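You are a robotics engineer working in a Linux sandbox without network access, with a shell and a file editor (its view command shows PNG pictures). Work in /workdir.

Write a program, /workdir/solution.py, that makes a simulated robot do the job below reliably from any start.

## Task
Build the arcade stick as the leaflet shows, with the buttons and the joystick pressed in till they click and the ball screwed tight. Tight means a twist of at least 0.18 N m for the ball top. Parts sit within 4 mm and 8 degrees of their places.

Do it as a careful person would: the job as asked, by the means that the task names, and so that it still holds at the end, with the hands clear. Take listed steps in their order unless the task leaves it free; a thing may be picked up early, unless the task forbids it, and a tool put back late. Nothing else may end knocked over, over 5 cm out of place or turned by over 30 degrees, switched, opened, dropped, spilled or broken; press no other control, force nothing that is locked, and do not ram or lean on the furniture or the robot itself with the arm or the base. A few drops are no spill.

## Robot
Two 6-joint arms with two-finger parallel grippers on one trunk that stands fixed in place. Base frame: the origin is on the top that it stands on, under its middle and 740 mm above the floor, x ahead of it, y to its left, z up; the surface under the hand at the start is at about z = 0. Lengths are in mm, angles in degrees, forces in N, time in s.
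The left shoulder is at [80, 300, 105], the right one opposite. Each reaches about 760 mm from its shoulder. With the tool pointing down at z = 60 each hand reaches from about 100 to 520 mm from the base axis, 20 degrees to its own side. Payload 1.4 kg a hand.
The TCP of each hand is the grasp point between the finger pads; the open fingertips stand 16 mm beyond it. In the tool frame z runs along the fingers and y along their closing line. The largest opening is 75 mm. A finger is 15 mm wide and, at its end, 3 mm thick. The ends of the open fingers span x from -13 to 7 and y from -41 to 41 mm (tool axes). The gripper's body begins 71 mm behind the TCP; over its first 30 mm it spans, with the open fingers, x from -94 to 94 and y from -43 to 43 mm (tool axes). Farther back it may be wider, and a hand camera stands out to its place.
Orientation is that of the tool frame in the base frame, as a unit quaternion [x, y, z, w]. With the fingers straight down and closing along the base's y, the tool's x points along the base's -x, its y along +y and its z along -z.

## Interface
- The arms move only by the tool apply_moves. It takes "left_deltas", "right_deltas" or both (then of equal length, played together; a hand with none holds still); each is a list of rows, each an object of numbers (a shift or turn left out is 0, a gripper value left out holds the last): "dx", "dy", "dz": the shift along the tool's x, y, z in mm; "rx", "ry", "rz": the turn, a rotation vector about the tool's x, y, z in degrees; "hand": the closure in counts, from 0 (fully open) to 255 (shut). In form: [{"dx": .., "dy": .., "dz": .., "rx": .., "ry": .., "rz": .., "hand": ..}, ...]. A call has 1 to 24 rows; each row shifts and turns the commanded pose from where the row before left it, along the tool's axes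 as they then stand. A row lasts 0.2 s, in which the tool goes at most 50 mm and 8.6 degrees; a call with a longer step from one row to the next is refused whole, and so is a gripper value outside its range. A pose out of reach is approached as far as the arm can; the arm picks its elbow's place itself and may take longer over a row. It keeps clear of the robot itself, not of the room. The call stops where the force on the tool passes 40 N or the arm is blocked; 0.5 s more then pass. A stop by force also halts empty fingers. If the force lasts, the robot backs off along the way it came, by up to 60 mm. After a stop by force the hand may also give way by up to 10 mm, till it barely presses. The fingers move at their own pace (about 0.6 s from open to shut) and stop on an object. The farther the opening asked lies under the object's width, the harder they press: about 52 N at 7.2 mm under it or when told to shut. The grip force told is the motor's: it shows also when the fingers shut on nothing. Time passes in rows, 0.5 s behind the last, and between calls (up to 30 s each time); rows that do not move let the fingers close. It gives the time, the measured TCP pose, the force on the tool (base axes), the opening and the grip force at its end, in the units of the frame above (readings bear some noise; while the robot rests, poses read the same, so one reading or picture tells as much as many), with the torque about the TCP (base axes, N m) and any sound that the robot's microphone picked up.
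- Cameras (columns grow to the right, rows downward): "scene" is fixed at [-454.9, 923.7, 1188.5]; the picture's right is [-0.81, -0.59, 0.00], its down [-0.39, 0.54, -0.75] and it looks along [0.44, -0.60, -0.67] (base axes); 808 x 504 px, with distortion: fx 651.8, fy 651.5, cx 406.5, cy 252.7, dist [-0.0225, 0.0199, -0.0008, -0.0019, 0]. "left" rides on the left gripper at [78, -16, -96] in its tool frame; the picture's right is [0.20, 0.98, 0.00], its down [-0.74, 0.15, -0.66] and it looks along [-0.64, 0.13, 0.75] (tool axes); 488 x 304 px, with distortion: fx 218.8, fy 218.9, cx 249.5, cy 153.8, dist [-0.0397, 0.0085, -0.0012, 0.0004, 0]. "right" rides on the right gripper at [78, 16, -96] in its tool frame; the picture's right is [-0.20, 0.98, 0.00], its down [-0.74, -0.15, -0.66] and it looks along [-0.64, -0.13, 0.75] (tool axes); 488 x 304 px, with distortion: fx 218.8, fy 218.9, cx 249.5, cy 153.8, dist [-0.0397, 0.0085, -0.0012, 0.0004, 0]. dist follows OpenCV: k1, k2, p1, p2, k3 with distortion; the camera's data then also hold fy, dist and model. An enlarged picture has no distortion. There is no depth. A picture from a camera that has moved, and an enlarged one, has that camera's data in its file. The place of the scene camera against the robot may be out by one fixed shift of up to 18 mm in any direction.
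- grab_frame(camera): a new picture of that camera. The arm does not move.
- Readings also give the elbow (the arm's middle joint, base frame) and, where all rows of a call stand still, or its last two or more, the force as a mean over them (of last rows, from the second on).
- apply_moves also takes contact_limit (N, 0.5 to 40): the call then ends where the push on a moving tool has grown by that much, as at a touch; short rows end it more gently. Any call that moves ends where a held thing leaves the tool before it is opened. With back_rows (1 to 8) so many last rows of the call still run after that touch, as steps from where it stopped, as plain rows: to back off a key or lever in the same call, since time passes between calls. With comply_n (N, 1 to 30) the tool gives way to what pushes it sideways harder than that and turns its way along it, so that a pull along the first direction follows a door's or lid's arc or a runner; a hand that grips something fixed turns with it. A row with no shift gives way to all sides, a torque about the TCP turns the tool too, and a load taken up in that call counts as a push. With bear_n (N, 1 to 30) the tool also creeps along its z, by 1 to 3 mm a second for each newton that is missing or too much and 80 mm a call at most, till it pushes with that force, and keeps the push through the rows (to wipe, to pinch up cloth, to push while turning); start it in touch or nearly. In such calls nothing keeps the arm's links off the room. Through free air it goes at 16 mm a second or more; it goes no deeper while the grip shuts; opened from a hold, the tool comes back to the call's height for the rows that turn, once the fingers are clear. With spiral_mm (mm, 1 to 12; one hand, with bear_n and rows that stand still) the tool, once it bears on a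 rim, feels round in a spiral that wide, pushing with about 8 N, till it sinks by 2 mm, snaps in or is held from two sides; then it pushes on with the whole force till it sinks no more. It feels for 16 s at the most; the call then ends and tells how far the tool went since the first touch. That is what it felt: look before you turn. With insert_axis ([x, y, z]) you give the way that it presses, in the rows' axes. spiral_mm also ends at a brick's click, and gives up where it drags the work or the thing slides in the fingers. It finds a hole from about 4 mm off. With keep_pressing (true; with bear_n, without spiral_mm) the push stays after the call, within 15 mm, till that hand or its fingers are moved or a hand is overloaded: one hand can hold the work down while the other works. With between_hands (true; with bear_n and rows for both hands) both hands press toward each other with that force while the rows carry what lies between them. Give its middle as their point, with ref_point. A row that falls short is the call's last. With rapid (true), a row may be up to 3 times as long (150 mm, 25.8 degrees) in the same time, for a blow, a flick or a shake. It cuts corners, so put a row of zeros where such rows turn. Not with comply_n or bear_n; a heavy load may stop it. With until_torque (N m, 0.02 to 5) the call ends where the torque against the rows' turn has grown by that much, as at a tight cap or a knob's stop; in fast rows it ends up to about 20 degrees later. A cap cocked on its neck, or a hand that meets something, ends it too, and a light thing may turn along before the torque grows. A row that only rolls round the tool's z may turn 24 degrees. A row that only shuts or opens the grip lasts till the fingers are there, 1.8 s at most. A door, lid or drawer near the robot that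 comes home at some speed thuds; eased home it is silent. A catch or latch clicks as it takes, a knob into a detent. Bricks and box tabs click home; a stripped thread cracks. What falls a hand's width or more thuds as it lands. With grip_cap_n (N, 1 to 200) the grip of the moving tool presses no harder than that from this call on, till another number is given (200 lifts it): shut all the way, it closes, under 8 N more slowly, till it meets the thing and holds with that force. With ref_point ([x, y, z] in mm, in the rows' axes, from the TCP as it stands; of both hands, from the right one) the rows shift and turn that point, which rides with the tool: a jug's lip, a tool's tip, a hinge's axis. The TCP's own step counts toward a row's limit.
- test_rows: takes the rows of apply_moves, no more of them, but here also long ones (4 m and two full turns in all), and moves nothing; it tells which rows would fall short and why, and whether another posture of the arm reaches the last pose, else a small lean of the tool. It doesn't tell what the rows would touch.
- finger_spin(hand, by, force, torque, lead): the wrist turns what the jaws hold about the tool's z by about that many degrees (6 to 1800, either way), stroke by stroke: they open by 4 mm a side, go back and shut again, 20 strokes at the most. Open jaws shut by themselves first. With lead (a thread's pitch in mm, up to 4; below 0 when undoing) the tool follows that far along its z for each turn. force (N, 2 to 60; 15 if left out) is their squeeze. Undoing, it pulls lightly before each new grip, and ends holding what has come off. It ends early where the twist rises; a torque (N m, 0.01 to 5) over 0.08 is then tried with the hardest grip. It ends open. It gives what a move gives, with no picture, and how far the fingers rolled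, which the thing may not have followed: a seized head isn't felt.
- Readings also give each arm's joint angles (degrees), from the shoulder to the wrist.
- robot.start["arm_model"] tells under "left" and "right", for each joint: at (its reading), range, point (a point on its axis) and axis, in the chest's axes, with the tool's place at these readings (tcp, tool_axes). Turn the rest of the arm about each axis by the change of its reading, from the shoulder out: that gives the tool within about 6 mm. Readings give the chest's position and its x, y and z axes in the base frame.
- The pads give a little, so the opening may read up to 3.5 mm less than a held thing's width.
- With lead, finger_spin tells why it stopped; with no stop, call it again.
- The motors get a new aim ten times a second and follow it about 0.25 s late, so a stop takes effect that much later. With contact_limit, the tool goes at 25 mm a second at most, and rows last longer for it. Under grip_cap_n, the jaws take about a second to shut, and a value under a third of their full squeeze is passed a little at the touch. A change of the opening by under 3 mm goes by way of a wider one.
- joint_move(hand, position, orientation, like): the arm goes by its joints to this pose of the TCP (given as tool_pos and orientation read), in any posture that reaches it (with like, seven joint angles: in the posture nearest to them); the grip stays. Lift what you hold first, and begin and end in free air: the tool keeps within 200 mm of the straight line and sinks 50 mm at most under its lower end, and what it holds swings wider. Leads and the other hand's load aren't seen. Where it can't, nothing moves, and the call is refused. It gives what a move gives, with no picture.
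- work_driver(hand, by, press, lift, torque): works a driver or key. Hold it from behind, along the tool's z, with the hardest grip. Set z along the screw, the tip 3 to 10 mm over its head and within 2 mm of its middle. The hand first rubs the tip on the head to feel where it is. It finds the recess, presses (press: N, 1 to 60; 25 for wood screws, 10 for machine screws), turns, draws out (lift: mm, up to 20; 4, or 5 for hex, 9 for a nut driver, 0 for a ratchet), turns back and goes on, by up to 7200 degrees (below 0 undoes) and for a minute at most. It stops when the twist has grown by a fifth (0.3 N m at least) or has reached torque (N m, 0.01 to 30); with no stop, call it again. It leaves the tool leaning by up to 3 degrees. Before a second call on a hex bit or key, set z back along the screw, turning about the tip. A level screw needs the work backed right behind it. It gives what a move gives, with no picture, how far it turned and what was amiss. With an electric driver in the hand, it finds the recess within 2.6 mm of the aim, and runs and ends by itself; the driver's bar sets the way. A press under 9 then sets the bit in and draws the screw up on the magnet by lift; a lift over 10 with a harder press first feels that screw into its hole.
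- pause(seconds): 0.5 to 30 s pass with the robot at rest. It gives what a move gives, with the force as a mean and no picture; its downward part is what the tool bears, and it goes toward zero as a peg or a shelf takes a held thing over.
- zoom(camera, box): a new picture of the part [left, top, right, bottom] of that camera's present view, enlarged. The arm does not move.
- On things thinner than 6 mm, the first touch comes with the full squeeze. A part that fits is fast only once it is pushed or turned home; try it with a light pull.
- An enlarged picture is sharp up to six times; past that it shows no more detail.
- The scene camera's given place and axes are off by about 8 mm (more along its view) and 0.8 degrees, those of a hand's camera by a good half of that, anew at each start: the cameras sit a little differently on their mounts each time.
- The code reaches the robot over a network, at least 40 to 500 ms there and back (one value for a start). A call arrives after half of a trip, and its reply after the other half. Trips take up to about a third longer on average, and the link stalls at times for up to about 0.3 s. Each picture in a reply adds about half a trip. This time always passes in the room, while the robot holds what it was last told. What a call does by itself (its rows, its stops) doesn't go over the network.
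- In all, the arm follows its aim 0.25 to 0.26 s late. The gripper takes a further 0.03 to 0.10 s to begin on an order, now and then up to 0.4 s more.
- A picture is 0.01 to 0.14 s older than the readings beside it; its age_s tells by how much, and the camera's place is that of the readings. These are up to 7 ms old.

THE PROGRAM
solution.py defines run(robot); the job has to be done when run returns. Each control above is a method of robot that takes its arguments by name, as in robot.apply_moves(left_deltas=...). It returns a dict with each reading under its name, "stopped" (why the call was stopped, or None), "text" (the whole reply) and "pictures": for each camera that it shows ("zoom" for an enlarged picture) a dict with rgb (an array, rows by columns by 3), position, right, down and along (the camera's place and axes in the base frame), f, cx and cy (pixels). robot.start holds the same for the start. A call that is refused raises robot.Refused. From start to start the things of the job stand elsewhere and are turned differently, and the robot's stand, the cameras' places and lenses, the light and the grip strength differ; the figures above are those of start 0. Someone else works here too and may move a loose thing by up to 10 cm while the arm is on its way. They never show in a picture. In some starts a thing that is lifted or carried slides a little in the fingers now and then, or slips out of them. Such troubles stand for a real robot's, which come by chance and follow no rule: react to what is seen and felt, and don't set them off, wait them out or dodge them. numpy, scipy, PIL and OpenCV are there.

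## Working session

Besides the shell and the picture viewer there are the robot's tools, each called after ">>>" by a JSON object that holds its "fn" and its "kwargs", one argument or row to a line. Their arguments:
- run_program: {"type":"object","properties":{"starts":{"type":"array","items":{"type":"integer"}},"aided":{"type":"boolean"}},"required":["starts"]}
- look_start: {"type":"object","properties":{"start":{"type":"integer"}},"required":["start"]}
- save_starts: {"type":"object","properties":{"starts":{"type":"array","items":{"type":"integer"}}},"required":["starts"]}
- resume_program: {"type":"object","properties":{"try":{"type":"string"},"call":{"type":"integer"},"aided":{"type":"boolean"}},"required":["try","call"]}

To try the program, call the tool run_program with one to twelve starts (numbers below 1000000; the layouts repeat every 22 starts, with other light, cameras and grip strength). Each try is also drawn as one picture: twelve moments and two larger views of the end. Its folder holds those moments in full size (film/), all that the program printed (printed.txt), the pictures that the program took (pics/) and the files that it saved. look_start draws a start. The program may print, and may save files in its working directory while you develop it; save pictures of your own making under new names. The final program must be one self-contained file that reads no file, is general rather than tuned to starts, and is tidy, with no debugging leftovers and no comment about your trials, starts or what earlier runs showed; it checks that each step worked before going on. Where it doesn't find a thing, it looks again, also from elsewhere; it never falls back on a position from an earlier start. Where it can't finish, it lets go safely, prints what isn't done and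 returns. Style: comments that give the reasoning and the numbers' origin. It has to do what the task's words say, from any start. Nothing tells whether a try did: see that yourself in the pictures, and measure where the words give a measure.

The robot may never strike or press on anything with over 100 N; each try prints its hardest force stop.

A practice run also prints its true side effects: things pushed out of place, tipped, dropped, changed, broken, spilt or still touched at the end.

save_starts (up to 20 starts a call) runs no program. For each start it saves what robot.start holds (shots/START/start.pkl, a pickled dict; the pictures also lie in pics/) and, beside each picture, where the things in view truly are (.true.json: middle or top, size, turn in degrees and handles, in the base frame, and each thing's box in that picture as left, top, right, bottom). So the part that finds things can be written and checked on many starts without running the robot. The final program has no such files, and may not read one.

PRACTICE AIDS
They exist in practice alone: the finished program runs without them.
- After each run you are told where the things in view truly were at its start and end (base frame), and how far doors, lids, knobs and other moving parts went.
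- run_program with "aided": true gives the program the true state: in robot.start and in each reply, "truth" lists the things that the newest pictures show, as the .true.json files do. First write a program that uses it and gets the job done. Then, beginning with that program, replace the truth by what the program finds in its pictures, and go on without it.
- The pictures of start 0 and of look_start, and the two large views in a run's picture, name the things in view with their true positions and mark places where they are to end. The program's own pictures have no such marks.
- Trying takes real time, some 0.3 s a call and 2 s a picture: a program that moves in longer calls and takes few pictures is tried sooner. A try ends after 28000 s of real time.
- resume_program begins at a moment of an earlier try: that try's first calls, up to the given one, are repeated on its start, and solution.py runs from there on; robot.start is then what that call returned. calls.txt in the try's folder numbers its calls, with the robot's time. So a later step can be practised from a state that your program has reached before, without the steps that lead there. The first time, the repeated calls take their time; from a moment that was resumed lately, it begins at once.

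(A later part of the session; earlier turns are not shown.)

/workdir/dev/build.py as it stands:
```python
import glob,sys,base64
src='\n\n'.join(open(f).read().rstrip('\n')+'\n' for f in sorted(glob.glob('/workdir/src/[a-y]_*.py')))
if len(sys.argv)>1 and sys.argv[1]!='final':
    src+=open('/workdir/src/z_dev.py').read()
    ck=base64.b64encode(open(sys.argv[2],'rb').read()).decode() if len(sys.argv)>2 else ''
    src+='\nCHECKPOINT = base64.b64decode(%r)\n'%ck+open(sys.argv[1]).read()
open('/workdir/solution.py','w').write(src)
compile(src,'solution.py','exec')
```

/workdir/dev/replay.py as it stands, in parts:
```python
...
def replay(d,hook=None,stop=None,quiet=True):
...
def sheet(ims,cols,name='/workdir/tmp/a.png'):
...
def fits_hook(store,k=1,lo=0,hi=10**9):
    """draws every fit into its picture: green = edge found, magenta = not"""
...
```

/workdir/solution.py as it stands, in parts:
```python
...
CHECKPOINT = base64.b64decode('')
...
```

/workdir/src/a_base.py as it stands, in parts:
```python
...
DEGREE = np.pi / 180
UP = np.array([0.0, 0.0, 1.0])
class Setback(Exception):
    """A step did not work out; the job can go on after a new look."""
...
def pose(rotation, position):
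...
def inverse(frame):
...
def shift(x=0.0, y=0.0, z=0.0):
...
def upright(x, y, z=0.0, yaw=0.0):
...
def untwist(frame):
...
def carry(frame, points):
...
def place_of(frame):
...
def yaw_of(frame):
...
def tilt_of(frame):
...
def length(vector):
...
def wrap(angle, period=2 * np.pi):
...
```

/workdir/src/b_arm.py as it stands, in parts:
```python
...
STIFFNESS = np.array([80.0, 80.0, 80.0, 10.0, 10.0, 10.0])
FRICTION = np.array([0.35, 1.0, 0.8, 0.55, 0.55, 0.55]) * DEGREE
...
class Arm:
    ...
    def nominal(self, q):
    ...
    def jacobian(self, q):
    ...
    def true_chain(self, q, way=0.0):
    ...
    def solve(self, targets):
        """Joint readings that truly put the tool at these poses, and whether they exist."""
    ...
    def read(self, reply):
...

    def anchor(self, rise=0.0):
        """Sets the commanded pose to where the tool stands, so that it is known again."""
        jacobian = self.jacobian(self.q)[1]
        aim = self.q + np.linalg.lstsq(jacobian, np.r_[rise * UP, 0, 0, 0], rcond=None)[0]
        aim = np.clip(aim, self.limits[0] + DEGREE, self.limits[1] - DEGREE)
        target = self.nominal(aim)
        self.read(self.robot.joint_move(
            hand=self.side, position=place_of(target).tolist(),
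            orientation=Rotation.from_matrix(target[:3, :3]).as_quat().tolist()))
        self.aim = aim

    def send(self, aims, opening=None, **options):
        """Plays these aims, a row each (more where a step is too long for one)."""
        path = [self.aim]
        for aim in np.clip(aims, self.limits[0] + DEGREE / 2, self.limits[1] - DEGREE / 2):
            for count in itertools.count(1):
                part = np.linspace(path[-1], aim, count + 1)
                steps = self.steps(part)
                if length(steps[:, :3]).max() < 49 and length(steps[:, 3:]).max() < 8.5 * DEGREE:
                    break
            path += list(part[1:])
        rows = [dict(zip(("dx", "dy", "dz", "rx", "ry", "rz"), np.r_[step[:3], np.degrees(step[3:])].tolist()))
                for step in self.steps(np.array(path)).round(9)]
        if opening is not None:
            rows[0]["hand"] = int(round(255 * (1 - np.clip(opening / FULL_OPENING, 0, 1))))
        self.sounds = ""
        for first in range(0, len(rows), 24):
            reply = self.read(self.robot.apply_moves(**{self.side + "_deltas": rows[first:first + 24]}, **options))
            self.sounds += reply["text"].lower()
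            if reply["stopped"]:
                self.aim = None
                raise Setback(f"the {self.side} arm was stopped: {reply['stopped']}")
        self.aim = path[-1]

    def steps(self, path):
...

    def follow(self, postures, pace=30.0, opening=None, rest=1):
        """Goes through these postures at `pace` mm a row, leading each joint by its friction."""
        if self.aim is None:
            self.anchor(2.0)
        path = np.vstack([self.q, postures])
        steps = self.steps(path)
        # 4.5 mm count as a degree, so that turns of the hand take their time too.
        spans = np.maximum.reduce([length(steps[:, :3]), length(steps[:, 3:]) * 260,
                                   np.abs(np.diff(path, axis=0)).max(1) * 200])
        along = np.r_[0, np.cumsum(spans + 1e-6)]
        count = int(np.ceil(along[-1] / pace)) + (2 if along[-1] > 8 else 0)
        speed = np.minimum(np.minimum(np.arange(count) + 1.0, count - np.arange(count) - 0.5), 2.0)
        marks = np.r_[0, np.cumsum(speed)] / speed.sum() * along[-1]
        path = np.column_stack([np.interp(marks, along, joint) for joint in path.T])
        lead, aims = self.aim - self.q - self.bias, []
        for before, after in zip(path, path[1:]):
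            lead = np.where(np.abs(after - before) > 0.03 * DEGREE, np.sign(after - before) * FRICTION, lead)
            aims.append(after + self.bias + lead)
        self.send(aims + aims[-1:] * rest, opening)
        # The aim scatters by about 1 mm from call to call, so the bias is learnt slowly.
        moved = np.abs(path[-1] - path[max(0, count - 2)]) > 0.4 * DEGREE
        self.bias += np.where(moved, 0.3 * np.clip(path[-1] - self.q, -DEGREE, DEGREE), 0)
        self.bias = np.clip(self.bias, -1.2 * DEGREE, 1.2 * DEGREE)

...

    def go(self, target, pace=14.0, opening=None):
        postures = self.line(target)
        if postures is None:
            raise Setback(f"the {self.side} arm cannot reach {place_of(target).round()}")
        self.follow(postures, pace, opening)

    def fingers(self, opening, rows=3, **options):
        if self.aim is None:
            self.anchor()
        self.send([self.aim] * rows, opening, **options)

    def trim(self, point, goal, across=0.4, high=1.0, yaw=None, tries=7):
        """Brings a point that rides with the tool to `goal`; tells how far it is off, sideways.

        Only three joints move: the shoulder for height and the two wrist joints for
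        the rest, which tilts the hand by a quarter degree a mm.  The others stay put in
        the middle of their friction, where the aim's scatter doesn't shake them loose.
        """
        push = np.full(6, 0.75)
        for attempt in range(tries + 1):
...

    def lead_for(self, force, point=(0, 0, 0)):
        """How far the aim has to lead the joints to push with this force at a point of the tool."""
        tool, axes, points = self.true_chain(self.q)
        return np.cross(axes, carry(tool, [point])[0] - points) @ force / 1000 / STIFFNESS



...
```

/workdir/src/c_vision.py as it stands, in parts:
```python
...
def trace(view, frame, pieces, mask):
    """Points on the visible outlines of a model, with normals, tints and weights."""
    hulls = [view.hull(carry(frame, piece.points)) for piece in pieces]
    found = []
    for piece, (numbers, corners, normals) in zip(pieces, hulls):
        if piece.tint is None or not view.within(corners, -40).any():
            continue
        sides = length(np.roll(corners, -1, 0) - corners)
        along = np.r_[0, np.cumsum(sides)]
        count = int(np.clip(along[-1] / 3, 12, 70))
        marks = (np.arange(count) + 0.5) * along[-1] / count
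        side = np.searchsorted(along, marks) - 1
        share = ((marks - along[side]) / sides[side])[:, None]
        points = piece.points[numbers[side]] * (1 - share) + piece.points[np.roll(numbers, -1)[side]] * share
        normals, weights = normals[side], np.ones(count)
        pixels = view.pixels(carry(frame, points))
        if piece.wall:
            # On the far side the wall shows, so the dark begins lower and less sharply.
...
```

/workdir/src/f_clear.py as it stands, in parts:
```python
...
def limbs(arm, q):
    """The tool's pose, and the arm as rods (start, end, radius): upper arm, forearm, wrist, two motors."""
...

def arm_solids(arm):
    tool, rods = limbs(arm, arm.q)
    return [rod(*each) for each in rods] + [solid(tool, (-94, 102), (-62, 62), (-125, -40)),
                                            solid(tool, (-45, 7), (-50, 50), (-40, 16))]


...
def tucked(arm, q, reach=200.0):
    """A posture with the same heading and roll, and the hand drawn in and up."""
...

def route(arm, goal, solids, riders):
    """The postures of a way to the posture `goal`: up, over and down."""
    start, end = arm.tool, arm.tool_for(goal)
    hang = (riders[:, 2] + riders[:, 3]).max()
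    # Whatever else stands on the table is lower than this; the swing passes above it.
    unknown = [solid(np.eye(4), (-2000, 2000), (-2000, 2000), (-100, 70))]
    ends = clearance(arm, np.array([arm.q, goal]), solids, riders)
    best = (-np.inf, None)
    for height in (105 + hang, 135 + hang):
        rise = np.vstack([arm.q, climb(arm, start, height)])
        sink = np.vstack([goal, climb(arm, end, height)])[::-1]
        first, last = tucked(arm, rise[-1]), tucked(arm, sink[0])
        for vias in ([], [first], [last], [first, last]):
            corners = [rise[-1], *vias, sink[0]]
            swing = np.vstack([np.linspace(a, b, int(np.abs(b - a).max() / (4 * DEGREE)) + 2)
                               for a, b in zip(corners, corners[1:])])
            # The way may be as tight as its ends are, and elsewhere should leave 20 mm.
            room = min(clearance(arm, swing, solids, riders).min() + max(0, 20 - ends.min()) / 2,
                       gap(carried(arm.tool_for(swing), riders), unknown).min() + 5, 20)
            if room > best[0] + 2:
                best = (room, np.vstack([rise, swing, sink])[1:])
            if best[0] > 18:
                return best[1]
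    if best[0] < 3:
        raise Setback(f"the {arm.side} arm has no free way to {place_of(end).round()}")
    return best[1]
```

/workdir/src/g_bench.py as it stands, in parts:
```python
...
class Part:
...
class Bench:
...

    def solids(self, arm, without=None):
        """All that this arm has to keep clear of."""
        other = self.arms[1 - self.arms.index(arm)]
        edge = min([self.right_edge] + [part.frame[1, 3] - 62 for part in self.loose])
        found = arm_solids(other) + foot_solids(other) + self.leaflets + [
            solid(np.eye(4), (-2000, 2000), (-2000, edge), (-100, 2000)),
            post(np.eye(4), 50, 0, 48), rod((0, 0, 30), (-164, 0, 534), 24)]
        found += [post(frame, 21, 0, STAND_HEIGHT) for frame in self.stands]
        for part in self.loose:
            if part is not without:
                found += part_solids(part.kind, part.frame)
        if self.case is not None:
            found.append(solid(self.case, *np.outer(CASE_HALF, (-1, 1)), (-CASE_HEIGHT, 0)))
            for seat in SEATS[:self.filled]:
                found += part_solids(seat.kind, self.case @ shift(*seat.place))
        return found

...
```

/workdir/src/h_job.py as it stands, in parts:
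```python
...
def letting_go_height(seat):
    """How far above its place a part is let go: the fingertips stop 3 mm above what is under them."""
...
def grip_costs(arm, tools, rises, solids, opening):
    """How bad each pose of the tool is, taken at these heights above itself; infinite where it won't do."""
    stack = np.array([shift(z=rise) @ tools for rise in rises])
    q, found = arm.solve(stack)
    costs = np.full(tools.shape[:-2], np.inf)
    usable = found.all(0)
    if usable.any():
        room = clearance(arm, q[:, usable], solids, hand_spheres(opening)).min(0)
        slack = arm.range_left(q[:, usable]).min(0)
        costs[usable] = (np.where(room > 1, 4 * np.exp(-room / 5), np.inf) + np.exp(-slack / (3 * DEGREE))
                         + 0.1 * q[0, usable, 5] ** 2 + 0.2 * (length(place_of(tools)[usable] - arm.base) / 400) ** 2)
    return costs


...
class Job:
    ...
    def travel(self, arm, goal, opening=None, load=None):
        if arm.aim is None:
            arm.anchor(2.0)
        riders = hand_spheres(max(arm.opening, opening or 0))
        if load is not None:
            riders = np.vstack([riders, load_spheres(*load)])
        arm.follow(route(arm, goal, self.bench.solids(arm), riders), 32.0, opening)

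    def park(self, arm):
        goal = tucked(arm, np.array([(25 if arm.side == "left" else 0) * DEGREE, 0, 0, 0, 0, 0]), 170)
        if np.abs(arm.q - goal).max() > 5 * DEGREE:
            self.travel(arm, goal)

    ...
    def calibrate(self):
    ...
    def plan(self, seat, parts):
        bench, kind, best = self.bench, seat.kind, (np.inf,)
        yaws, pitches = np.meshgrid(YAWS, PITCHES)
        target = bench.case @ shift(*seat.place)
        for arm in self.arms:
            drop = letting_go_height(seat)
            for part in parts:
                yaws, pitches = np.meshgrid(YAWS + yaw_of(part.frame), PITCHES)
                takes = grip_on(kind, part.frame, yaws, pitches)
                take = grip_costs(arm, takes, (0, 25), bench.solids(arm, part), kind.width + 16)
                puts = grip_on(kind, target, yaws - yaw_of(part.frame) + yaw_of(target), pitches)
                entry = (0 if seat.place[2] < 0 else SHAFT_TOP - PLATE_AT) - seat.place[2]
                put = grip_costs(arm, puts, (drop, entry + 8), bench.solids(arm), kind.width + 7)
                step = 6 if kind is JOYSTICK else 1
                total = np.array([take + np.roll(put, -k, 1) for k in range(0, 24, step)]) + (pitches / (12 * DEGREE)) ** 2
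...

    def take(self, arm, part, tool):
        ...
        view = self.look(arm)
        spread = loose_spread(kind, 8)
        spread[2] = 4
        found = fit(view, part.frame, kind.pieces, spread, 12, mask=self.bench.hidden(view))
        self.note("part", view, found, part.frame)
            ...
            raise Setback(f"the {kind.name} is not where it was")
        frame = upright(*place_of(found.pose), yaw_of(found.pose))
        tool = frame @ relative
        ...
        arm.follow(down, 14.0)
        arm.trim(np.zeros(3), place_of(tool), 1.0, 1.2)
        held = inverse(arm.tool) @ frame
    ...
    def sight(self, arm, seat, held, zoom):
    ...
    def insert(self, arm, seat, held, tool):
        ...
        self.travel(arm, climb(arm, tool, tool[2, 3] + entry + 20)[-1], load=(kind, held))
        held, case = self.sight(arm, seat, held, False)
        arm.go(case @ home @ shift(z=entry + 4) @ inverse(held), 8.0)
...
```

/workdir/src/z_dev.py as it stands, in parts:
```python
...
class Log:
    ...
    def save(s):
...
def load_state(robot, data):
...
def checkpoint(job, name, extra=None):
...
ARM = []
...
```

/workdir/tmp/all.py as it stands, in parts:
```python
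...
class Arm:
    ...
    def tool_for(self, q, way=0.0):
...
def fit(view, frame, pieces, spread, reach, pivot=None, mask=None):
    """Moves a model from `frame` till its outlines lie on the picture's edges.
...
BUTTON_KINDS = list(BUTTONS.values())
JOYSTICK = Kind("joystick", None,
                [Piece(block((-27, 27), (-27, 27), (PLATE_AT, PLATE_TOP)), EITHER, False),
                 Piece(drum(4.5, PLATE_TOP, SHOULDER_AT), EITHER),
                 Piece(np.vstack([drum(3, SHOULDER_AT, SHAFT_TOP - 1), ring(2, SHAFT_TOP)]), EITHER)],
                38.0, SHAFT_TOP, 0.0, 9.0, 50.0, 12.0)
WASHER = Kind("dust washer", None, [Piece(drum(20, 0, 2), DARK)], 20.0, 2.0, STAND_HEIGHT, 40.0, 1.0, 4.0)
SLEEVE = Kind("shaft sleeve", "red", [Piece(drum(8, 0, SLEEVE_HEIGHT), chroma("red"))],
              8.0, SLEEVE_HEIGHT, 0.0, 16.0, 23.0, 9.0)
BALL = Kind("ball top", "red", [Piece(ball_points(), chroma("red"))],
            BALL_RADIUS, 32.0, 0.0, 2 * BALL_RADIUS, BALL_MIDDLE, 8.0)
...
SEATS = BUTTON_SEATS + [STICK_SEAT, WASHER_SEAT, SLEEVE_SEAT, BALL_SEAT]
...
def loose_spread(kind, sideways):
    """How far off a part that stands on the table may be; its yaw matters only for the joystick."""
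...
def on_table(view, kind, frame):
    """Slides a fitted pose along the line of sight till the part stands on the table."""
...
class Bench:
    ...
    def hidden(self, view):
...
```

```bash
cd /workdir && python3 - <<'E'
p='src/b_arm.py'; s=open(p).read()
a=s.index('    def anchor(self'); b=s.index('    def send(self')
s=s[:a]+'''    def aim_at(self, aim):
        """Sets the commanded pose outright."""
        aim = np.clip(aim, self.limits[0] + DEGREE / 2, self.limits[1] - DEGREE / 2)
        target = self.nominal(aim)
        self.aim = None
        reply = self.read(self.robot.joint_move(
            hand=self.side, position=place_of(target).tolist(),
            orientation=Rotation.from_matrix(target[:3, :3]).as_quat().tolist()))
        if reply["stopped"]:
            raise Setback(f"the {self.side} arm was stopped: {reply['stopped']}")
        self.aim = aim

    def anchor(self):
        """Makes the commanded pose known again, without moving the arm."""
        if self.aim is None:
            self.aim_at(self.q + self.bias)

'''+s[b:]
s=s.replace('''        path = [self.aim]
        for aim in''','''        path = [self.aim]
        for aim in''')
s=s.replace("pace=30.0, opening=None, rest=1):","pace=30.0, opening=None, wait=0):")
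s=s.replace('''        if self.aim is None:
            self.anchor(2.0)
        path = np.vstack([self.q, postures])''','''        self.anchor()
        path = np.vstack([self.q, postures])''')
s=s.replace("self.send(aims + aims[-1:] * rest, opening)","self.send([self.aim] * wait + aims + aims[-1:], opening)")
s=s.replace('''    def go(self, target, pace=14.0, opening=None):''','''    def go(self, target, pace=14.0, opening=None, wait=0):''').replace("self.follow(postures, pace, opening)","self.follow(postures, pace, opening, wait)")
s=s.replace('''        if self.aim is None:
            self.anchor()
        self.send([self.aim] * rows''','''        self.anchor()
        self.send([self.aim] * rows''')
a=s.index('    def trim(self'); b=s.index('    def lead_for(self')
s=s[:a]+'''    def nudge(self, step, learn=True):
        """Turns some joints by a little, while the others rest inside their friction.

        Rows scatter by about 1 mm; joint_move repeats to a third of that.
        """
        side = np.sign(step)
        self.aim_at(self.q + step + self.bias + side * FRICTION)
        self.read(self.robot.pause(seconds=0.5))   # the wrist creeps for that long
        if learn:
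            seen = np.clip(self.aim - self.q - side * FRICTION, -1.5 * DEGREE, 1.5 * DEGREE)
            self.bias = np.where(side != 0, seen, self.bias)

    def levers(self, point):
        """Where a point that rides with the tool is, and how each joint moves it (a row each)."""
        tool, axes, points = self.true_chain(self.q, self.way)
        here = carry(tool, [point])[0]
        return here, np.cross(axes, here - points)

    def sink(self, point, depth, learn=False):
        """Lowers a point of the tool by the shoulder alone, which moves it nearly straight down."""
        self.nudge(np.eye(6)[1] * -depth / self.levers(point)[1][1, 2], learn)

    def trim(self, point, goal, above=0.0, across=0.45, yaw=None, tries=5):
        """Holds a point of the tool so high above `goal` that sinking brings it there.

        The two wrist joints do it, at the cost of a quarter degree of tilt for each mm:
        they are the ones that can make small steps.
        """
        for _ in range(tries):
            here, levers = self.levers(point)
            step = np.zeros(6)
            if yaw is not None:
                step[5] = wrap(np.arctan2(-self.tool[0, 1], self.tool[1, 1]) - yaw)
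                step[5] *= abs(step[5]) > 0.25 * DEGREE
            step[[1, 3, 4]] = np.linalg.solve(levers[[1, 3, 4]].T, goal - here - levers[5] * step[5])
            step[1] += above / levers[1, 2]
            effect = length(levers * step[:, None])
            step[:5] *= (effect > [0, 1.4, 0, across, across, 0])[:5]
            if not step.any():
                return
            if max(effect[3], effect[4]) > 4:
                miss = np.r_[goal + above * UP - here, 0, 0, 0]
                step = np.linalg.lstsq(self.jacobian(self.q)[1], miss, rcond=None)[0]
                step *= np.abs(step) > 0.1 * DEGREE
            self.nudge(step)

    def press(self, point, force, rows=6):
        """Pushes straight down at a point that already touches, the force growing evenly.

        Each joint is led by just the torque that the force needs, so the soft wrist doesn't swerve.
        """
        lead = self.levers(point)[1] @ (-force * UP) / 1000 / STIFFNESS
        lead[1] += FRICTION[1]
        goal = self.q + self.bias + lead
        self.send(list(np.linspace(self.aim, goal, rows + 1)[1:]) + [goal])
'''
open(p,'w').write(s)

p='src/c_vision.py'; s=open(p).read()
s=s.replace("np.clip(along[-1] / 3, 12, 70)","np.clip(along[-1] / 3, 12, 140)")
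open(p,'w').write(s)

p='src/f_clear.py'; s=open(p).read()
s=s.replace('''def arm_solids(arm):
    tool, rods = limbs(arm, arm.q)''','''def arm_solids(arm, q):
    tool, rods = limbs(arm, q)''')
s=s.replace('''def route(''','''def parked(arm):
    """Where an arm waits.  Only the left one has room to turn outward."""
    return tucked(arm, np.eye(6)[0] * (25 if arm.side == "left" else 0) * DEGREE, 170)


def route(''')
open(p,'w').write(s)
p='src/g_bench.py'; s=open(p).read()
s=s.replace('''    def solids(self, arm, without=None):
        """All that this arm has to keep clear of."""''','''    def solids(self, arm, without=None, later=False):
        """All that this arm has to keep clear of, now or later, when the other one is parked."""''')
s=s.replace("arm_solids(other) +","arm_solids(other, parked(other) if later else other.q) +")
open(p,'w').write(s)

p='src/h_job.py'; s=open(p).read()
s=s.replace("bench.solids(arm, part)","bench.solids(arm, part, True)").replace("bench.solids(arm), kind.width + 7","bench.solids(arm, None, True), kind.width + 7")
s=s.replace('''        if arm.aim is None:
            arm.anchor(2.0)
        riders''','''        riders''')
s=s.replace('''tucked(arm, np.array([(25 if arm.side == "left" else 0) * DEGREE, 0, 0, 0, 0, 0]), 170)''','parked(arm)')
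s=s.replace("+ 0.1 * q[0, usable, 5] ** 2 + 0.2 * (length(place_of(tools)[usable] - arm.base) / 400) ** 2)","+ 0.1 * q[0, usable, 5] ** 2 + 4 * np.exp(-q[0, usable, 2] / (20 * DEGREE)))")
s=s.replace("arm.trim(np.zeros(3), place_of(tool), 1.0, 1.2)","arm.trim(np.zeros(3), place_of(tool), across=1.2)")
a=s.index("        held, case = self.sight(arm, seat, held, False)")
s=s[:a]+'''        first, case = self.sight(arm, seat, held, False)
        held = first
        arm.go(case @ home @ shift(z=entry + 6) @ inverse(held), 8.0)

        def offset():
            return untwist(inverse(case @ home) @ arm.tool @ held)

        for attempt in range(5):
            tool = case @ home @ inverse(held)
            arm.trim(place_of(held), place_of(case @ home @ shift(z=entry - 1)), 4,
                     yaw=np.arctan2(-tool[0, 1], tool[1, 1]) if kind is JOYSTICK else None)
            self.note("trimmed", offset())
            if attempt and length(offset()[:2]) < 1.5 and shifted < 1.5:
                arm.sink(place_of(held), offset()[2] - entry + 6)
                self.note("entered", offset())
                if offset()[2] < entry - 3:
                    break
                held, case = self.sight(arm, seat, first, True)
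                self.note("blocked", offset())
                arm.sink(place_of(held), offset()[2] - entry - 3)
                continue
            before = offset()
            held, case = self.sight(arm, seat, first, True)
            shifted = length((offset() - before)[:2])
            self.note("seen", offset())
        return held, case, home

    def note(self, *what):
        pass
'''
open(p,'w').write(s)
E
cat > dev/m1.py <<'E'
def cheat(job):
    b = job.bench; case = [t for t in TRUTH if 'case' in t['name']][0]
    fix = b.case @ inverse(upright(*case['centre'][:2], 52, case['yaw'] * DEGREE)); b.loose = []
    kinds = {k.name: k for k in BUTTON_KINDS + [JOYSTICK, WASHER, SLEEVE, BALL]}
    for t in TRUTH:
        k = kinds.get(t['name'].replace('arcade ', '').replace('small ', '').replace(' unit', ''))
        if k: b.loose.append(Part(k, fix @ upright(*t['centre'][:2], k.rest, t['yaw'] * DEGREE), 1))
    b.stands = [p.frame @ shift(z=-14) for p in b.loose if p.kind is WASHER]

def finish(job, arm, seat, held, case, home):
    kind = seat.kind
    def state(t): job.note(t, untwist(inverse(case @ home) @ arm.tool @ held))
    if kind is BALL:
        checkpoint(job, 'ball', (arm.side, held, case, home))
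        for i in range(4):
            r = arm.read(job.robot.finger_spin(hand=arm.side, by=720, torque=0.25, lead=1.0)); state('spun')
        return
    arm.go(case @ home @ shift(z=letting_go_height(seat) + (3 if kind is JOYSTICK else 0.3)) @ inverse(held), 5.0); state('down')
    if kind is JOYSTICK:
        for f in (6, 12, 18, 24, 30):
            arm.press(place_of(held), f, 3); state(f'press {f}')
            if 'snap' in arm.sounds: break
        arm.send([arm.q + arm.bias] * 2)
    if kind not in BUTTON_KINDS:
        arm.go(shift(z=10) @ arm.tool, 8.0, kind.width + 10, 3)
        return
    rot = (case @ home @ inverse(held))[:3, :3]; tip = np.array([0, 0, 16.]); spot = place_of(case @ home @ shift(z=29.8))
    def at(h): return pose(rot, spot + h * UP - rot @ tip)
    def state(t): job.note(t, np.r_[carry(arm.tool, [tip])[0] - spot, 0, 0, 0])
    arm.go(at(13), 9.0, kind.width + 7, 2)
    arm.go(at(0), 5.0, 0, 2); state('touch')
    for f in (8, 11, 14, 18, 24):
        arm.press(tip, f, 3)
        if 'snap' in arm.sounds: state(f'press {f}'); break
    else: state('NO SNAP')

def run(robot):
    robot = Log(robot)
    try:
        if CHECKPOINT: job, extra = load_state(robot, CHECKPOINT)
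        else:
            job = Job(robot); job.calibrate(); job.misfit = None
        b = job.bench
        if not b.filled: cheat(job)
        for seat in SEATS[b.filled:]:
            parts = [p for p in b.loose if p.kind is seat.kind]
            cost, arm, part, take, put = job.plan(seat, parts)
            ARM[:] = [arm]
            print('---', seat.kind.name, arm.side, round(cost, 2), 'yaw', round(yaw_of(take) / DEGREE), round(yaw_of(put) / DEGREE), 'tilt', round(180 - tilt_of(take) / DEGREE))
            held = job.take(arm, part, take); print('opening', arm.opening, arm.reply[arm.side + '_grasp_force'])
            finish(job, arm, seat, *job.insert(arm, seat, held, put))
            b.filled += 1
            checkpoint(job, 'seat')
    except Exception:
        traceback.print_exc(file=sys.stdout)
    finally:
        robot.save()
E
python3 - <<'E'
import pickle
TR=pickle.load(open('/workdir/tmp/truth.pkl','rb'))
open('/workdir/tmp/m1.py','w').write('TRUTH=%r\n'%TR[1]+open('/workdir/dev/m1.py').read())
E
python3 dev/build.py tmp/m1.py runs/013_start1/ck_0034_cal.bin
```

```text
(no output)
```

>>> {"fn": "resume_program", "kwargs": {
  "try": "013_start1",
  "call": 34
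}}

```text
start 1: the program ran to its end; ended at 159 s after 31 calls; force stops 0; side effects: none; picture: runs/016_start1/film.png
truly, at the start (base frame, mm): arcade stick case middle [325.0, -27.0, 26.0], turned -89.0 degrees; dust washer middle [271.0, 185.0, 15.0], turned -100.0 degrees; shaft sleeve middle [202.0, -115.0, 16.0], turned -12.0 degrees; joystick unit middle [464.0, 199.0, 37.0], turned -131.0 degrees; ball top middle [113.0, 170.0, 16.0], turned 3.0 degrees; red arcade button middle [477.0, -5.0, 15.0], turned -49.0 degrees; yellow arcade button middle [264.0, -240.0, 15.0], turned 35.0 degrees; green arcade button middle [323.0, -270.0, 15.0], turned 97.0 degrees; blue arcade button middle [471.0, -268.0, 15.0], turned 3.0 degrees; green arcade button middle [206.0, -342.0, 15.0], turned -6.0 degrees; blue arcade button middle [413.0, -243.0, 15.0], turned 156.0 degrees; red arcade button middle [479.0, -126.0, 15.0], turned 96.0 degrees; yellow arcade button middle [426.0, -356.0, 15.0], turned -169.0 degrees; small orange button middle [145.0, -28.0, 15.0], turned 26.0 degrees; small purple button middle [488.0, 67.0, 15.0], turned -170.0 degrees; boot stick middle [367.0, 319.0, 29.0], turned -90.0 degrees
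truly, at the end (base frame, mm): arcade stick case middle [325.0, -27.0, 26.0], turned -89.0 degrees; shaft sleeve middle [202.0, -115.0, 16.0], turned -12.0 degrees; joystick unit middle [464.0, 199.0, 37.0], turned -131.0 degrees; ball top middle [113.0, 170.0, 16.0], turned 3.0 degrees; red arcade button middle [474.0, -4.0, 15.0], turned -45.0 degrees; yellow arcade button middle [264.0, -240.0, 15.0], turned 35.0 degrees; green arcade button middle [323.0, -270.0, 15.0], turned 97.0 degrees; blue arcade button middle [471.0, -268.0, 15.0], turned 3.0 degrees; green arcade button middle [206.0, -342.0, 15.0], turned -6.0 degrees; blue arcade button middle [413.0, -243.0, 15.0], turned 156.0 degrees; red arcade button middle [479.0, -126.0, 15.0], turned 96.0 degrees; yellow arcade button middle [426.0, -356.0, 15.0], turned -169.0 degrees; small orange button middle [386.0, -53.0, 45.0], turned 61.0 degrees; small purple button middle [510.0, -17.0, 13.0], turned -36.0 degrees; leaflet middle [626.0, -42.0, 133.0], turned -89.0 degrees; boot stick middle [367.0, 319.0, 29.0], turned -90.0 degrees
--- orange button right 2.49 yaw -109 -74 tilt 0
 101.9 [37] part support 0.94 n 34 moved [-0.72 -0.47 -4.01  0.05 -0.2  -0.  ]
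opening 26.2 56.2
 111.7 [41] held support 0.87 n 26 moved [ 0.5   0.41  3.02  0.73 -0.08  0.  ]
 111.7 [41] case support 0.91 n 301 moved [-0.37 -0.34  0.93 -0.07  0.21  0.14]
 117.0 [44] trimmed [ 0.1  -0.13 25.79  0.3  -0.09 -0.05] F [-1.31 -1.41 -0.34]
 117.0 [45] held support 0.91 n 40 moved [ 0.01 -0.74  1.02 -1.56 -0.68  0.02]
 117.0 [45] case support 0.89 n 360 moved [-0.03 -0.43  0.4  -0.04 -0.09  0.11]
 117.0 [45] seen [-0.58 -0.18 27.04 -0.81  1.11 -0.01] F [-1.31 -1.41 -0.34]
 120.4 [47] trimmed [ 0.08 -0.39 25.15 -0.79  1.17 -0.09] F [-1.36 -1.25 -0.32]
 123.0 [49] entered [-1.27 -0.17 15.07 -0.29  2.58 -0.09] F [-1.81 -1.66 -0.27]
 125.5 [50] down [-0.51 -0.58 13.   -0.47  0.48  0.02] F [2.  2.9 3.1]
 131.1 [52] touch [-0.88 -0.56  2.37  0.    0.    0.  ] F [3.1 1.6 3.3]
   [53] apply_moves: heard: snap
 132.8 [53] press 8 [-1.04 -0.62 -0.12  0.    0.    0.  ] F [-2.4 -2.1  8.6]
--- purple button left 5.95 yaw 160 136 tilt 18
 141.9 [56] part support 0.93 n 39 moved [ 0.93  0.73 -2.42 -0.04  0.03 -0.  ]
opening 25.9 56.4
   [65] apply_moves: heard: thud | stopped in row 12 (left hand): the held thing left the tool; the commanded pose is now the measured one
Traceback (most recent call last):
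  File "solution.py", line 1463, in run
    finish(job, arm, seat, *job.insert(arm, seat, held, put))
                            ~~~~~~~~~~^^^^^^^^^^^^^^^^^^^^^^
  File "solution.py", line 1299, in insert
    self.travel(arm, climb(arm, tool, tool[2, 3] + entry + 20)[-1], load=(kind, held))
    ~~~~~~~~~~~^^^^^^^^^^^^^^^^^^^^^^^^^^^^^^^^^^^^^^^^^^^^^^^^^^^^^^^^^^^^^^^^^^^^^^^
  File "solution.py", line 1152, in travel
    arm.follow(route(arm, goal, self.bench.solids(arm), riders), 32.0, opening)
    ~~~~~~~~~~^^^^^^^^^^^^^^^^^^^^^^^^^^^^^^^^^^^^^^^^^^^^^^^^^^^^^^^^^^^^^^^^^
  File "solution.py", line 329, in follow
    self.send([self.aim] * wait + aims + aims[-1:], opening)
    ~~~~~~~~~^^^^^^^^^^^^^^^^^^^^^^^^^^^^^^^^^^^^^^^^^^^^^^^
  File "solution.py", line 305, in send
    raise Setback(f"the {self.side} arm was stopped: {reply['stopped']}")
<run_path>.Setback: the left arm was stopped: stopped in row 12 (left hand): the held thing left the tool; the commanded pose is now the measured one
```

```bash
cd /workdir && cat > tmp/r.py <<'E'
exec(open('/workdir/dev/replay.py').read())
np.set_printoptions(precision=2,suppress=True,linewidth=200)
S={}; h=fits_hook(S,1,0,99)
def hook(g,r):
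    h(g,r); A=g['Arm']; send=A.send; nud=A.nudge
    def s2(a,aims,*p,**k):
        try: send(a,aims,*p,**k)
        finally:
            print(r.n+34,'send',len(aims),'tool',a.tool[:3,3],a.opening,a.reply['time_s'])
            if r.n==31: print(np.array([a.tool_for(x)[:3,3] for x in aims]).round().T)
    def n2(a,step,learn=True):
        q=a.q; nud(a,step,learn); print(r.n+34,'nudge',np.degrees(step),'moved',np.degrees(a.q-q),'bias',np.degrees(a.bias))
    A.send=s2; A.nudge=n2
g=replay('016',hook)
sheet(list(S.values()),2)
E
python3 tmp/r.py 2>&1 | grep -v '^  \|Trace'
```

```text
35 send 8 tool [211.03 220.77 174.6 ] 75.0 98.0
36 send 15 tool [140.96 -28.48  97.83] 46.0 101.9
38 send 9 tool [142.28 -29.13  26.12] 46.0 105.2
39 send 6 tool [142.47 -28.85  25.39] 26.2 107.6
40 send 16 tool [382.44 -54.9  105.48] 26.2 111.7
42 send 6 tool [381.27 -54.57  85.67] 26.2 114.5
44 nudge [ 0.    0.41  0.   -0.2   0.    0.  ] moved [-0.07  0.3  -0.02 -0.1   0.01  0.01] bias [-0.    0.24 -0.31  0.01  0.02  0.07]
47 nudge [ 0.    0.28  0.   -0.26 -0.    0.  ] moved [-0.01  0.27 -0.   -0.21 -0.01  0.07] bias [-0.    0.25 -0.31 -0.05  0.02  0.07]
49 nudge [0.   1.37 0.   0.   0.   0.  ] moved [-0.08  1.5   0.    0.01 -0.1  -0.03] bias [-0.    0.25 -0.31 -0.05  0.02  0.07]
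50 send 7 tool [382.1  -54.96  69.63] 26.2 125.5
51 send 8 tool [383.65 -54.63  90.32] 34.1 128.4
52 send 8 tool [381.43 -55.48  78.68] 0.0 131.1
53 send 4 tool [381.35 -55.52  76.19] 0.0 132.8
54 send 20 tool [ 229.78 -302.01  175.22] 0.0 137.9
55 send 15 tool [483.54  67.01  96.63] 46.0 141.9
57 send 9 tool [482.62  68.05  21.81] 46.0 145.2
59 nudge [ 0.   -0.7   0.   -0.49 -0.53  0.  ] moved [-0.08 -0.12 -0.02 -0.61 -0.34 -0.02] bias [-0.01 -0.76  0.16 -0.34 -0.12 -0.07]
61 nudge [ 0.   -0.57  0.    0.   -0.    0.  ] moved [-0.1  -0.68  0.    0.02  0.02  0.  ] bias [-0.01 -0.66  0.16 -0.34 -0.12 -0.07]
63 nudge [ 0.    0.    0.    0.   -0.54  0.  ] moved [ 0.01  0.02  0.03 -0.13 -0.63 -0.01] bias [-0.01 -0.66  0.16 -0.34 -0.03 -0.07]
64 send 6 tool [485.23  64.46  28.52] 25.9 155.2
65 send 17 tool [421.2  -47.56 142.14] 0.0 158.5
[[490. 489. 489. 489. 488. 474. 465. 450. 433. 414. 394. 379. 378. 378. 378. 378. 378.]
 [ 66.  68.  68.  68.  69.  41.  11. -16. -41. -65. -89. -99. -98. -98. -98. -98. -98.]
 [ 61.  74. 101. 120. 145. 149. 140. 140. 140. 140. 140. 136. 128. 128. 117. 112. 112.]]
sol.Setback: the left arm was stopped: stopped in row 12 (left hand): the held thing left the tool; the commanded pose is now the measured one
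```

View /workdir/runs/016_start1/film.png

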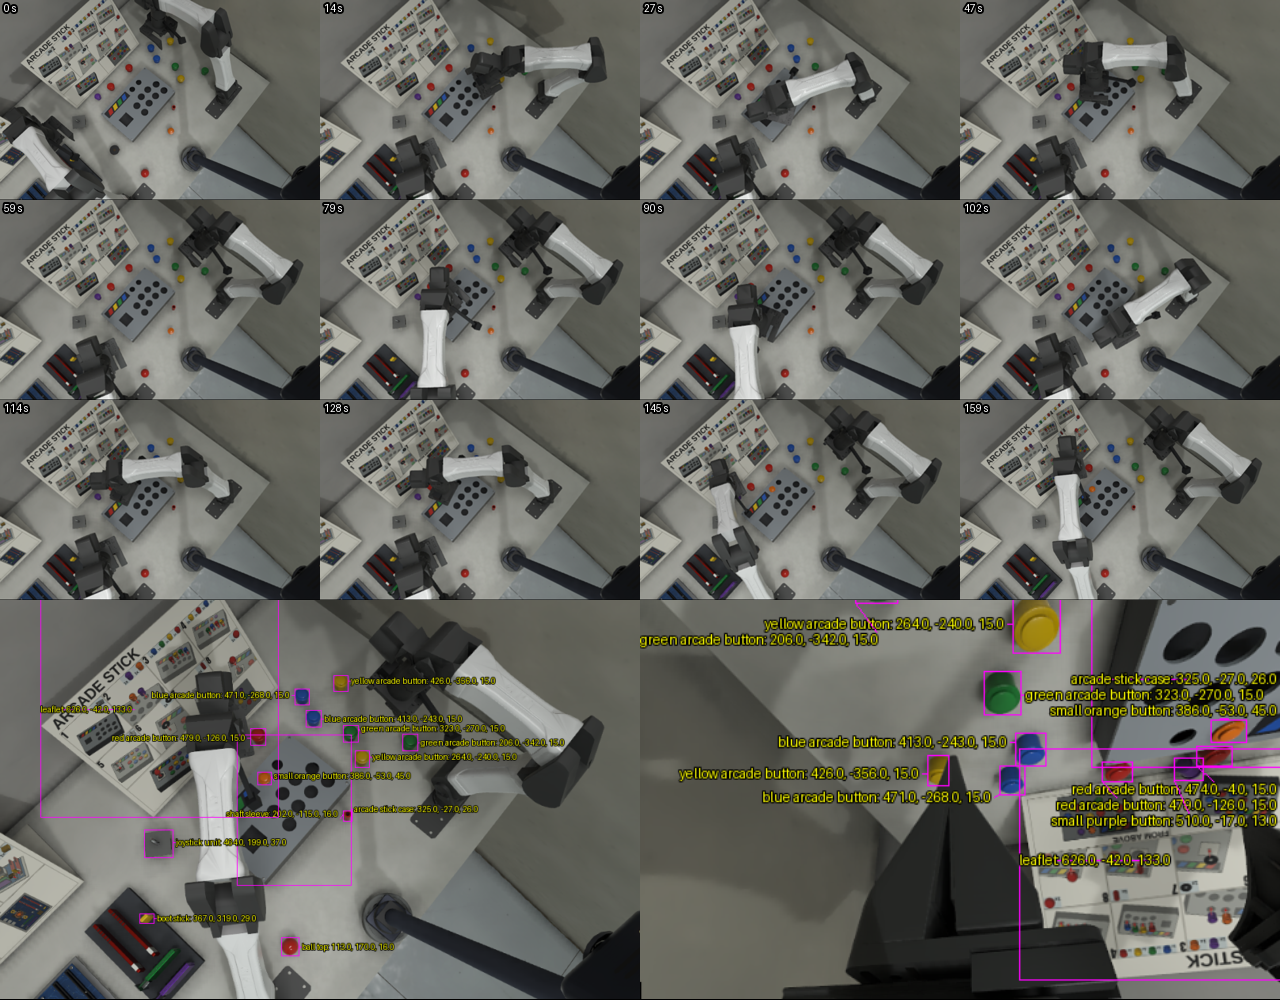

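```bash
cd /workdir && python3 - <<'E'
p='src/h_job.py'; s=open(p).read()
s=s.replace('''        spread = loose_spread(kind, 8)
        spread[2] = 4
        found = fit(view, part.frame, kind.pieces, spread, 12, mask=self.bench.hidden(view))''','''        found = fit(view, part.frame, kind.pieces, loose_spread(kind, 8), 12, mask=self.bench.hidden(view))''')
s=s.replace("frame = upright(*place_of(found.pose), yaw_of(found.pose))","frame = on_table(view, kind, found.pose)")
open(p,'w').write(s)
p='dev/m1.py'; s=open(p).read()
s=s.replace('''    arm.go(case @ home @ shift(z=letting_go_height(seat) + (3 if kind is JOYSTICK else 0.3)) @ inverse(held), 5.0); state('down')''','''    tips = (inverse(held) @ [0, 0, 16, 1])[2]
    drop = letting_go_height(seat) + (kind.grip - kind.below - tips if letting_go_height(seat) else 0); print('tips', tips)
    arm.go(case @ home @ shift(z=drop + (3 if kind is JOYSTICK else 0.3)) @ inverse(held), 5.0); state('down')''')
s=s.replace('''            held = job.take(arm, part, take); print('opening', arm.opening, arm.reply[arm.side + '_grasp_force'])
            finish(job, arm, seat, *job.insert(arm, seat, held, put))
''','''            try:
                held = job.take(arm, part, take); print('opening', arm.opening, arm.reply[arm.side + '_grasp_force'])
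                finish(job, arm, seat, *job.insert(arm, seat, held, put))
            except Setback as e: print('SETBACK', e)
''')
open(p,'w').write(s)
import pickle
TR=pickle.load(open('/workdir/tmp/truth.pkl','rb'))
open('/workdir/tmp/m1.py','w').write('TRUTH=%r\n'%TR[1]+open('/workdir/dev/m1.py').read())
E
python3 dev/build.py tmp/m1.py runs/013_start1/ck_0034_cal.bin
```

```text
(no output)
```

>>> {"fn": "resume_program", "kwargs": {
  "try": "013_start1",
  "call": 34
}}

```text
start 1: the program ran to its end; ended at 1066 s after 434 calls; force stops 0; side effects: stick ball is still touched; picture: runs/017_start1/film.png
truly, at the start (base frame, mm): arcade stick case middle [325.0, -27.0, 26.0], turned -89.0 degrees; dust washer middle [271.0, 185.0, 15.0], turned -100.0 degrees; shaft sleeve middle [202.0, -115.0, 16.0], turned -12.0 degrees; joystick unit middle [464.0, 199.0, 37.0], turned -131.0 degrees; ball top middle [113.0, 170.0, 16.0], turned 3.0 degrees; red arcade button middle [477.0, -5.0, 15.0], turned -49.0 degrees; yellow arcade button middle [264.0, -240.0, 15.0], turned 35.0 degrees; green arcade button middle [323.0, -270.0, 15.0], turned 97.0 degrees; blue arcade button middle [471.0, -268.0, 15.0], turned 3.0 degrees; green arcade button middle [206.0, -342.0, 15.0], turned -6.0 degrees; blue arcade button middle [413.0, -243.0, 15.0], turned 156.0 degrees; red arcade button middle [479.0, -126.0, 15.0], turned 96.0 degrees; yellow arcade button middle [426.0, -356.0, 15.0], turned -169.0 degrees; small orange button middle [145.0, -28.0, 15.0], turned 26.0 degrees; small purple button middle [488.0, 67.0, 15.0], turned -170.0 degrees; boot stick middle [367.0, 319.0, 29.0], turned -90.0 degrees
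truly, at the end (base frame, mm): arcade stick case middle [324.0, -26.0, 26.0], turned -89.0 degrees; dust washer middle [312.0, 61.0, 55.0], turned -124.0 degrees; shaft sleeve middle [312.0, 61.0, 72.0], turned -38.0 degrees; joystick unit middle [312.0, 62.0, 61.0], turned -178.0 degrees; ball top middle [312.0, 62.0, 103.0], turned 159.0 degrees; red arcade button middle [290.0, -96.0, 45.0], turned -42.0 degrees; yellow arcade button middle [333.0, -53.0, 45.0], turned 91.0 degrees; green arcade button middle [334.0, -95.0, 45.0], turned 137.0 degrees; blue arcade button middle [289.0, -54.0, 45.0], turned -12.0 degrees; green arcade button middle [276.0, -12.0, 45.0], turned 15.0 degrees; blue arcade button middle [323.0, -137.0, 45.0], turned -148.0 degrees; red arcade button middle [320.0, -11.0, 45.0], turned 92.0 degrees; yellow arcade button middle [279.0, -138.0, 45.0], turned -133.0 degrees; small orange button middle [385.0, -52.0, 45.0], turned 61.0 degrees; small purple button middle [386.0, -94.0, 45.0], turned 169.0 degrees; washer rest middle [271.0, 185.0, 7.0], turned -100.0 degrees
.06 47.82  0.57 -0.12 -0.08] F [ 0.21 -0.22 -0.17]
 724.0 [410] entered [-0.88  0.11 40.58  0.09  1.1  -0.17] F [-1.3   0.91 -0.04]
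tips -2.8751911293102523
 726.9 [411] down [-1.18 -2.51 27.22 -0.23 -1.57  0.06] F [ 0.4  0.2 10.2]
--- shaft sleeve left 2.38 yaw 93 136 tilt 6
 735.5 [414] part support 0.77 n 24 moved [-0.31  0.61 -1.22 -0.11 -0.05  0.  ]
opening 14.3 56.1
 752.7 [424] held support 1.00 n 20 moved [-0.14  0.1  -1.56  0.1   0.1  -0.  ]
 752.7 [424] case support 0.77 n 371 moved [ 0.23  1.01  0.33  0.04 -0.18  0.2 ]
 765.7 [433] trimmed [-0.25 -0.55 44.4   0.67  0.03 -0.03] F [ 0.15 -0.27  0.24]
 765.7 [434] held support 1.00 n 32 moved [ 0.02  0.12  0.08  0.86  0.99 -0.  ]
 765.7 [434] case support 0.70 n 489 moved [0.23 0.62 0.58 0.04 0.02 0.05]
 765.7 [434] seen [-0.32  0.04 44.2   1.82  0.28  0.11] F [ 0.15 -0.27  0.24]
 765.7 [434] trimmed [-0.32  0.04 44.2   1.82  0.28  0.11] F [ 0.15 -0.27  0.24]
 769.0 [436] entered [-0.24  0.38 37.36  3.03  0.52  0.08] F [-0.96  0.82  0.17]
tips 16.062034369732935
 772.4 [437] down [-0.43  1.3  28.31 -2.12 -0.86  0.17] F [ 1.1  0.6 13.5]
--- ball top left 0.92 yaw 168 136 tilt 6
 778.6 [440] part support 1.00 n 44 moved [ 2.43  1.34 -4.31  0.01 -0.01 -0.  ]
opening 32.2 55.9
 790.6 [446] held support 0.83 n 30 moved [ 1.38 -0.83 -1.92  0.02 -0.03  0.  ]
 790.6 [446] case support 0.93 n 406 moved [-0.06  1.    0.26  0.15  0.03  0.15]
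 805.9 [457] trimmed [-0.17 -0.68 13.    0.26  0.62 -0.12] F [ 0.62 -0.54  0.43]
 805.9 [458] held support 0.78 n 42 moved [-0.47  0.43  1.08 -0.15 -0.05 -0.01]
 805.9 [458] case support 0.83 n 530 moved [-0.33  0.43 -0.03  0.14  0.02 -0.06]
 805.9 [458] seen [-1.09 -0.09 14.38  0.15  0.52  0.08] F [ 0.62 -0.54  0.43]
 811.7 [462] trimmed [ 0.37 -0.22 14.3   0.14  0.2   0.08] F [ 0.75 -0.23 -0.14]
 814.2 [464] entered [0.79 0.07 5.48 0.57 1.54 0.04] F [-0.87  1.36  1.15]
   [465] finger_spin: fingers rolled: 720.0 | strokes: 7
 882.4 [465] spun [  4.93  -1.21 -25.35  -0.63   3.36  15.21] F [-1.86  1.65 -1.86]
   [466] finger_spin: fingers rolled: 720.0 | strokes: 8
 959.9 [466] spun [  0.01  -0.94 -37.83   6.39   0.57 -78.72] F [ 1.96 -2.49  1.13]
   [467] finger_spin: fingers rolled: 500.0 | strokes: 7
1032.3 [467] spun [  1.3   -0.45 -34.91   7.02  -0.22 -85.84] F [ 1.19 -2.23  1.19]
   [468] finger_spin: fingers rolled: 3.0 | strokes: 3 | stopped: the arm has no room for the strokes
1065.5 [468] spun [  -1.4    -1.84  -35.72   10.26    1.24 -121.24] F [-0.4  0.   0.3]
```

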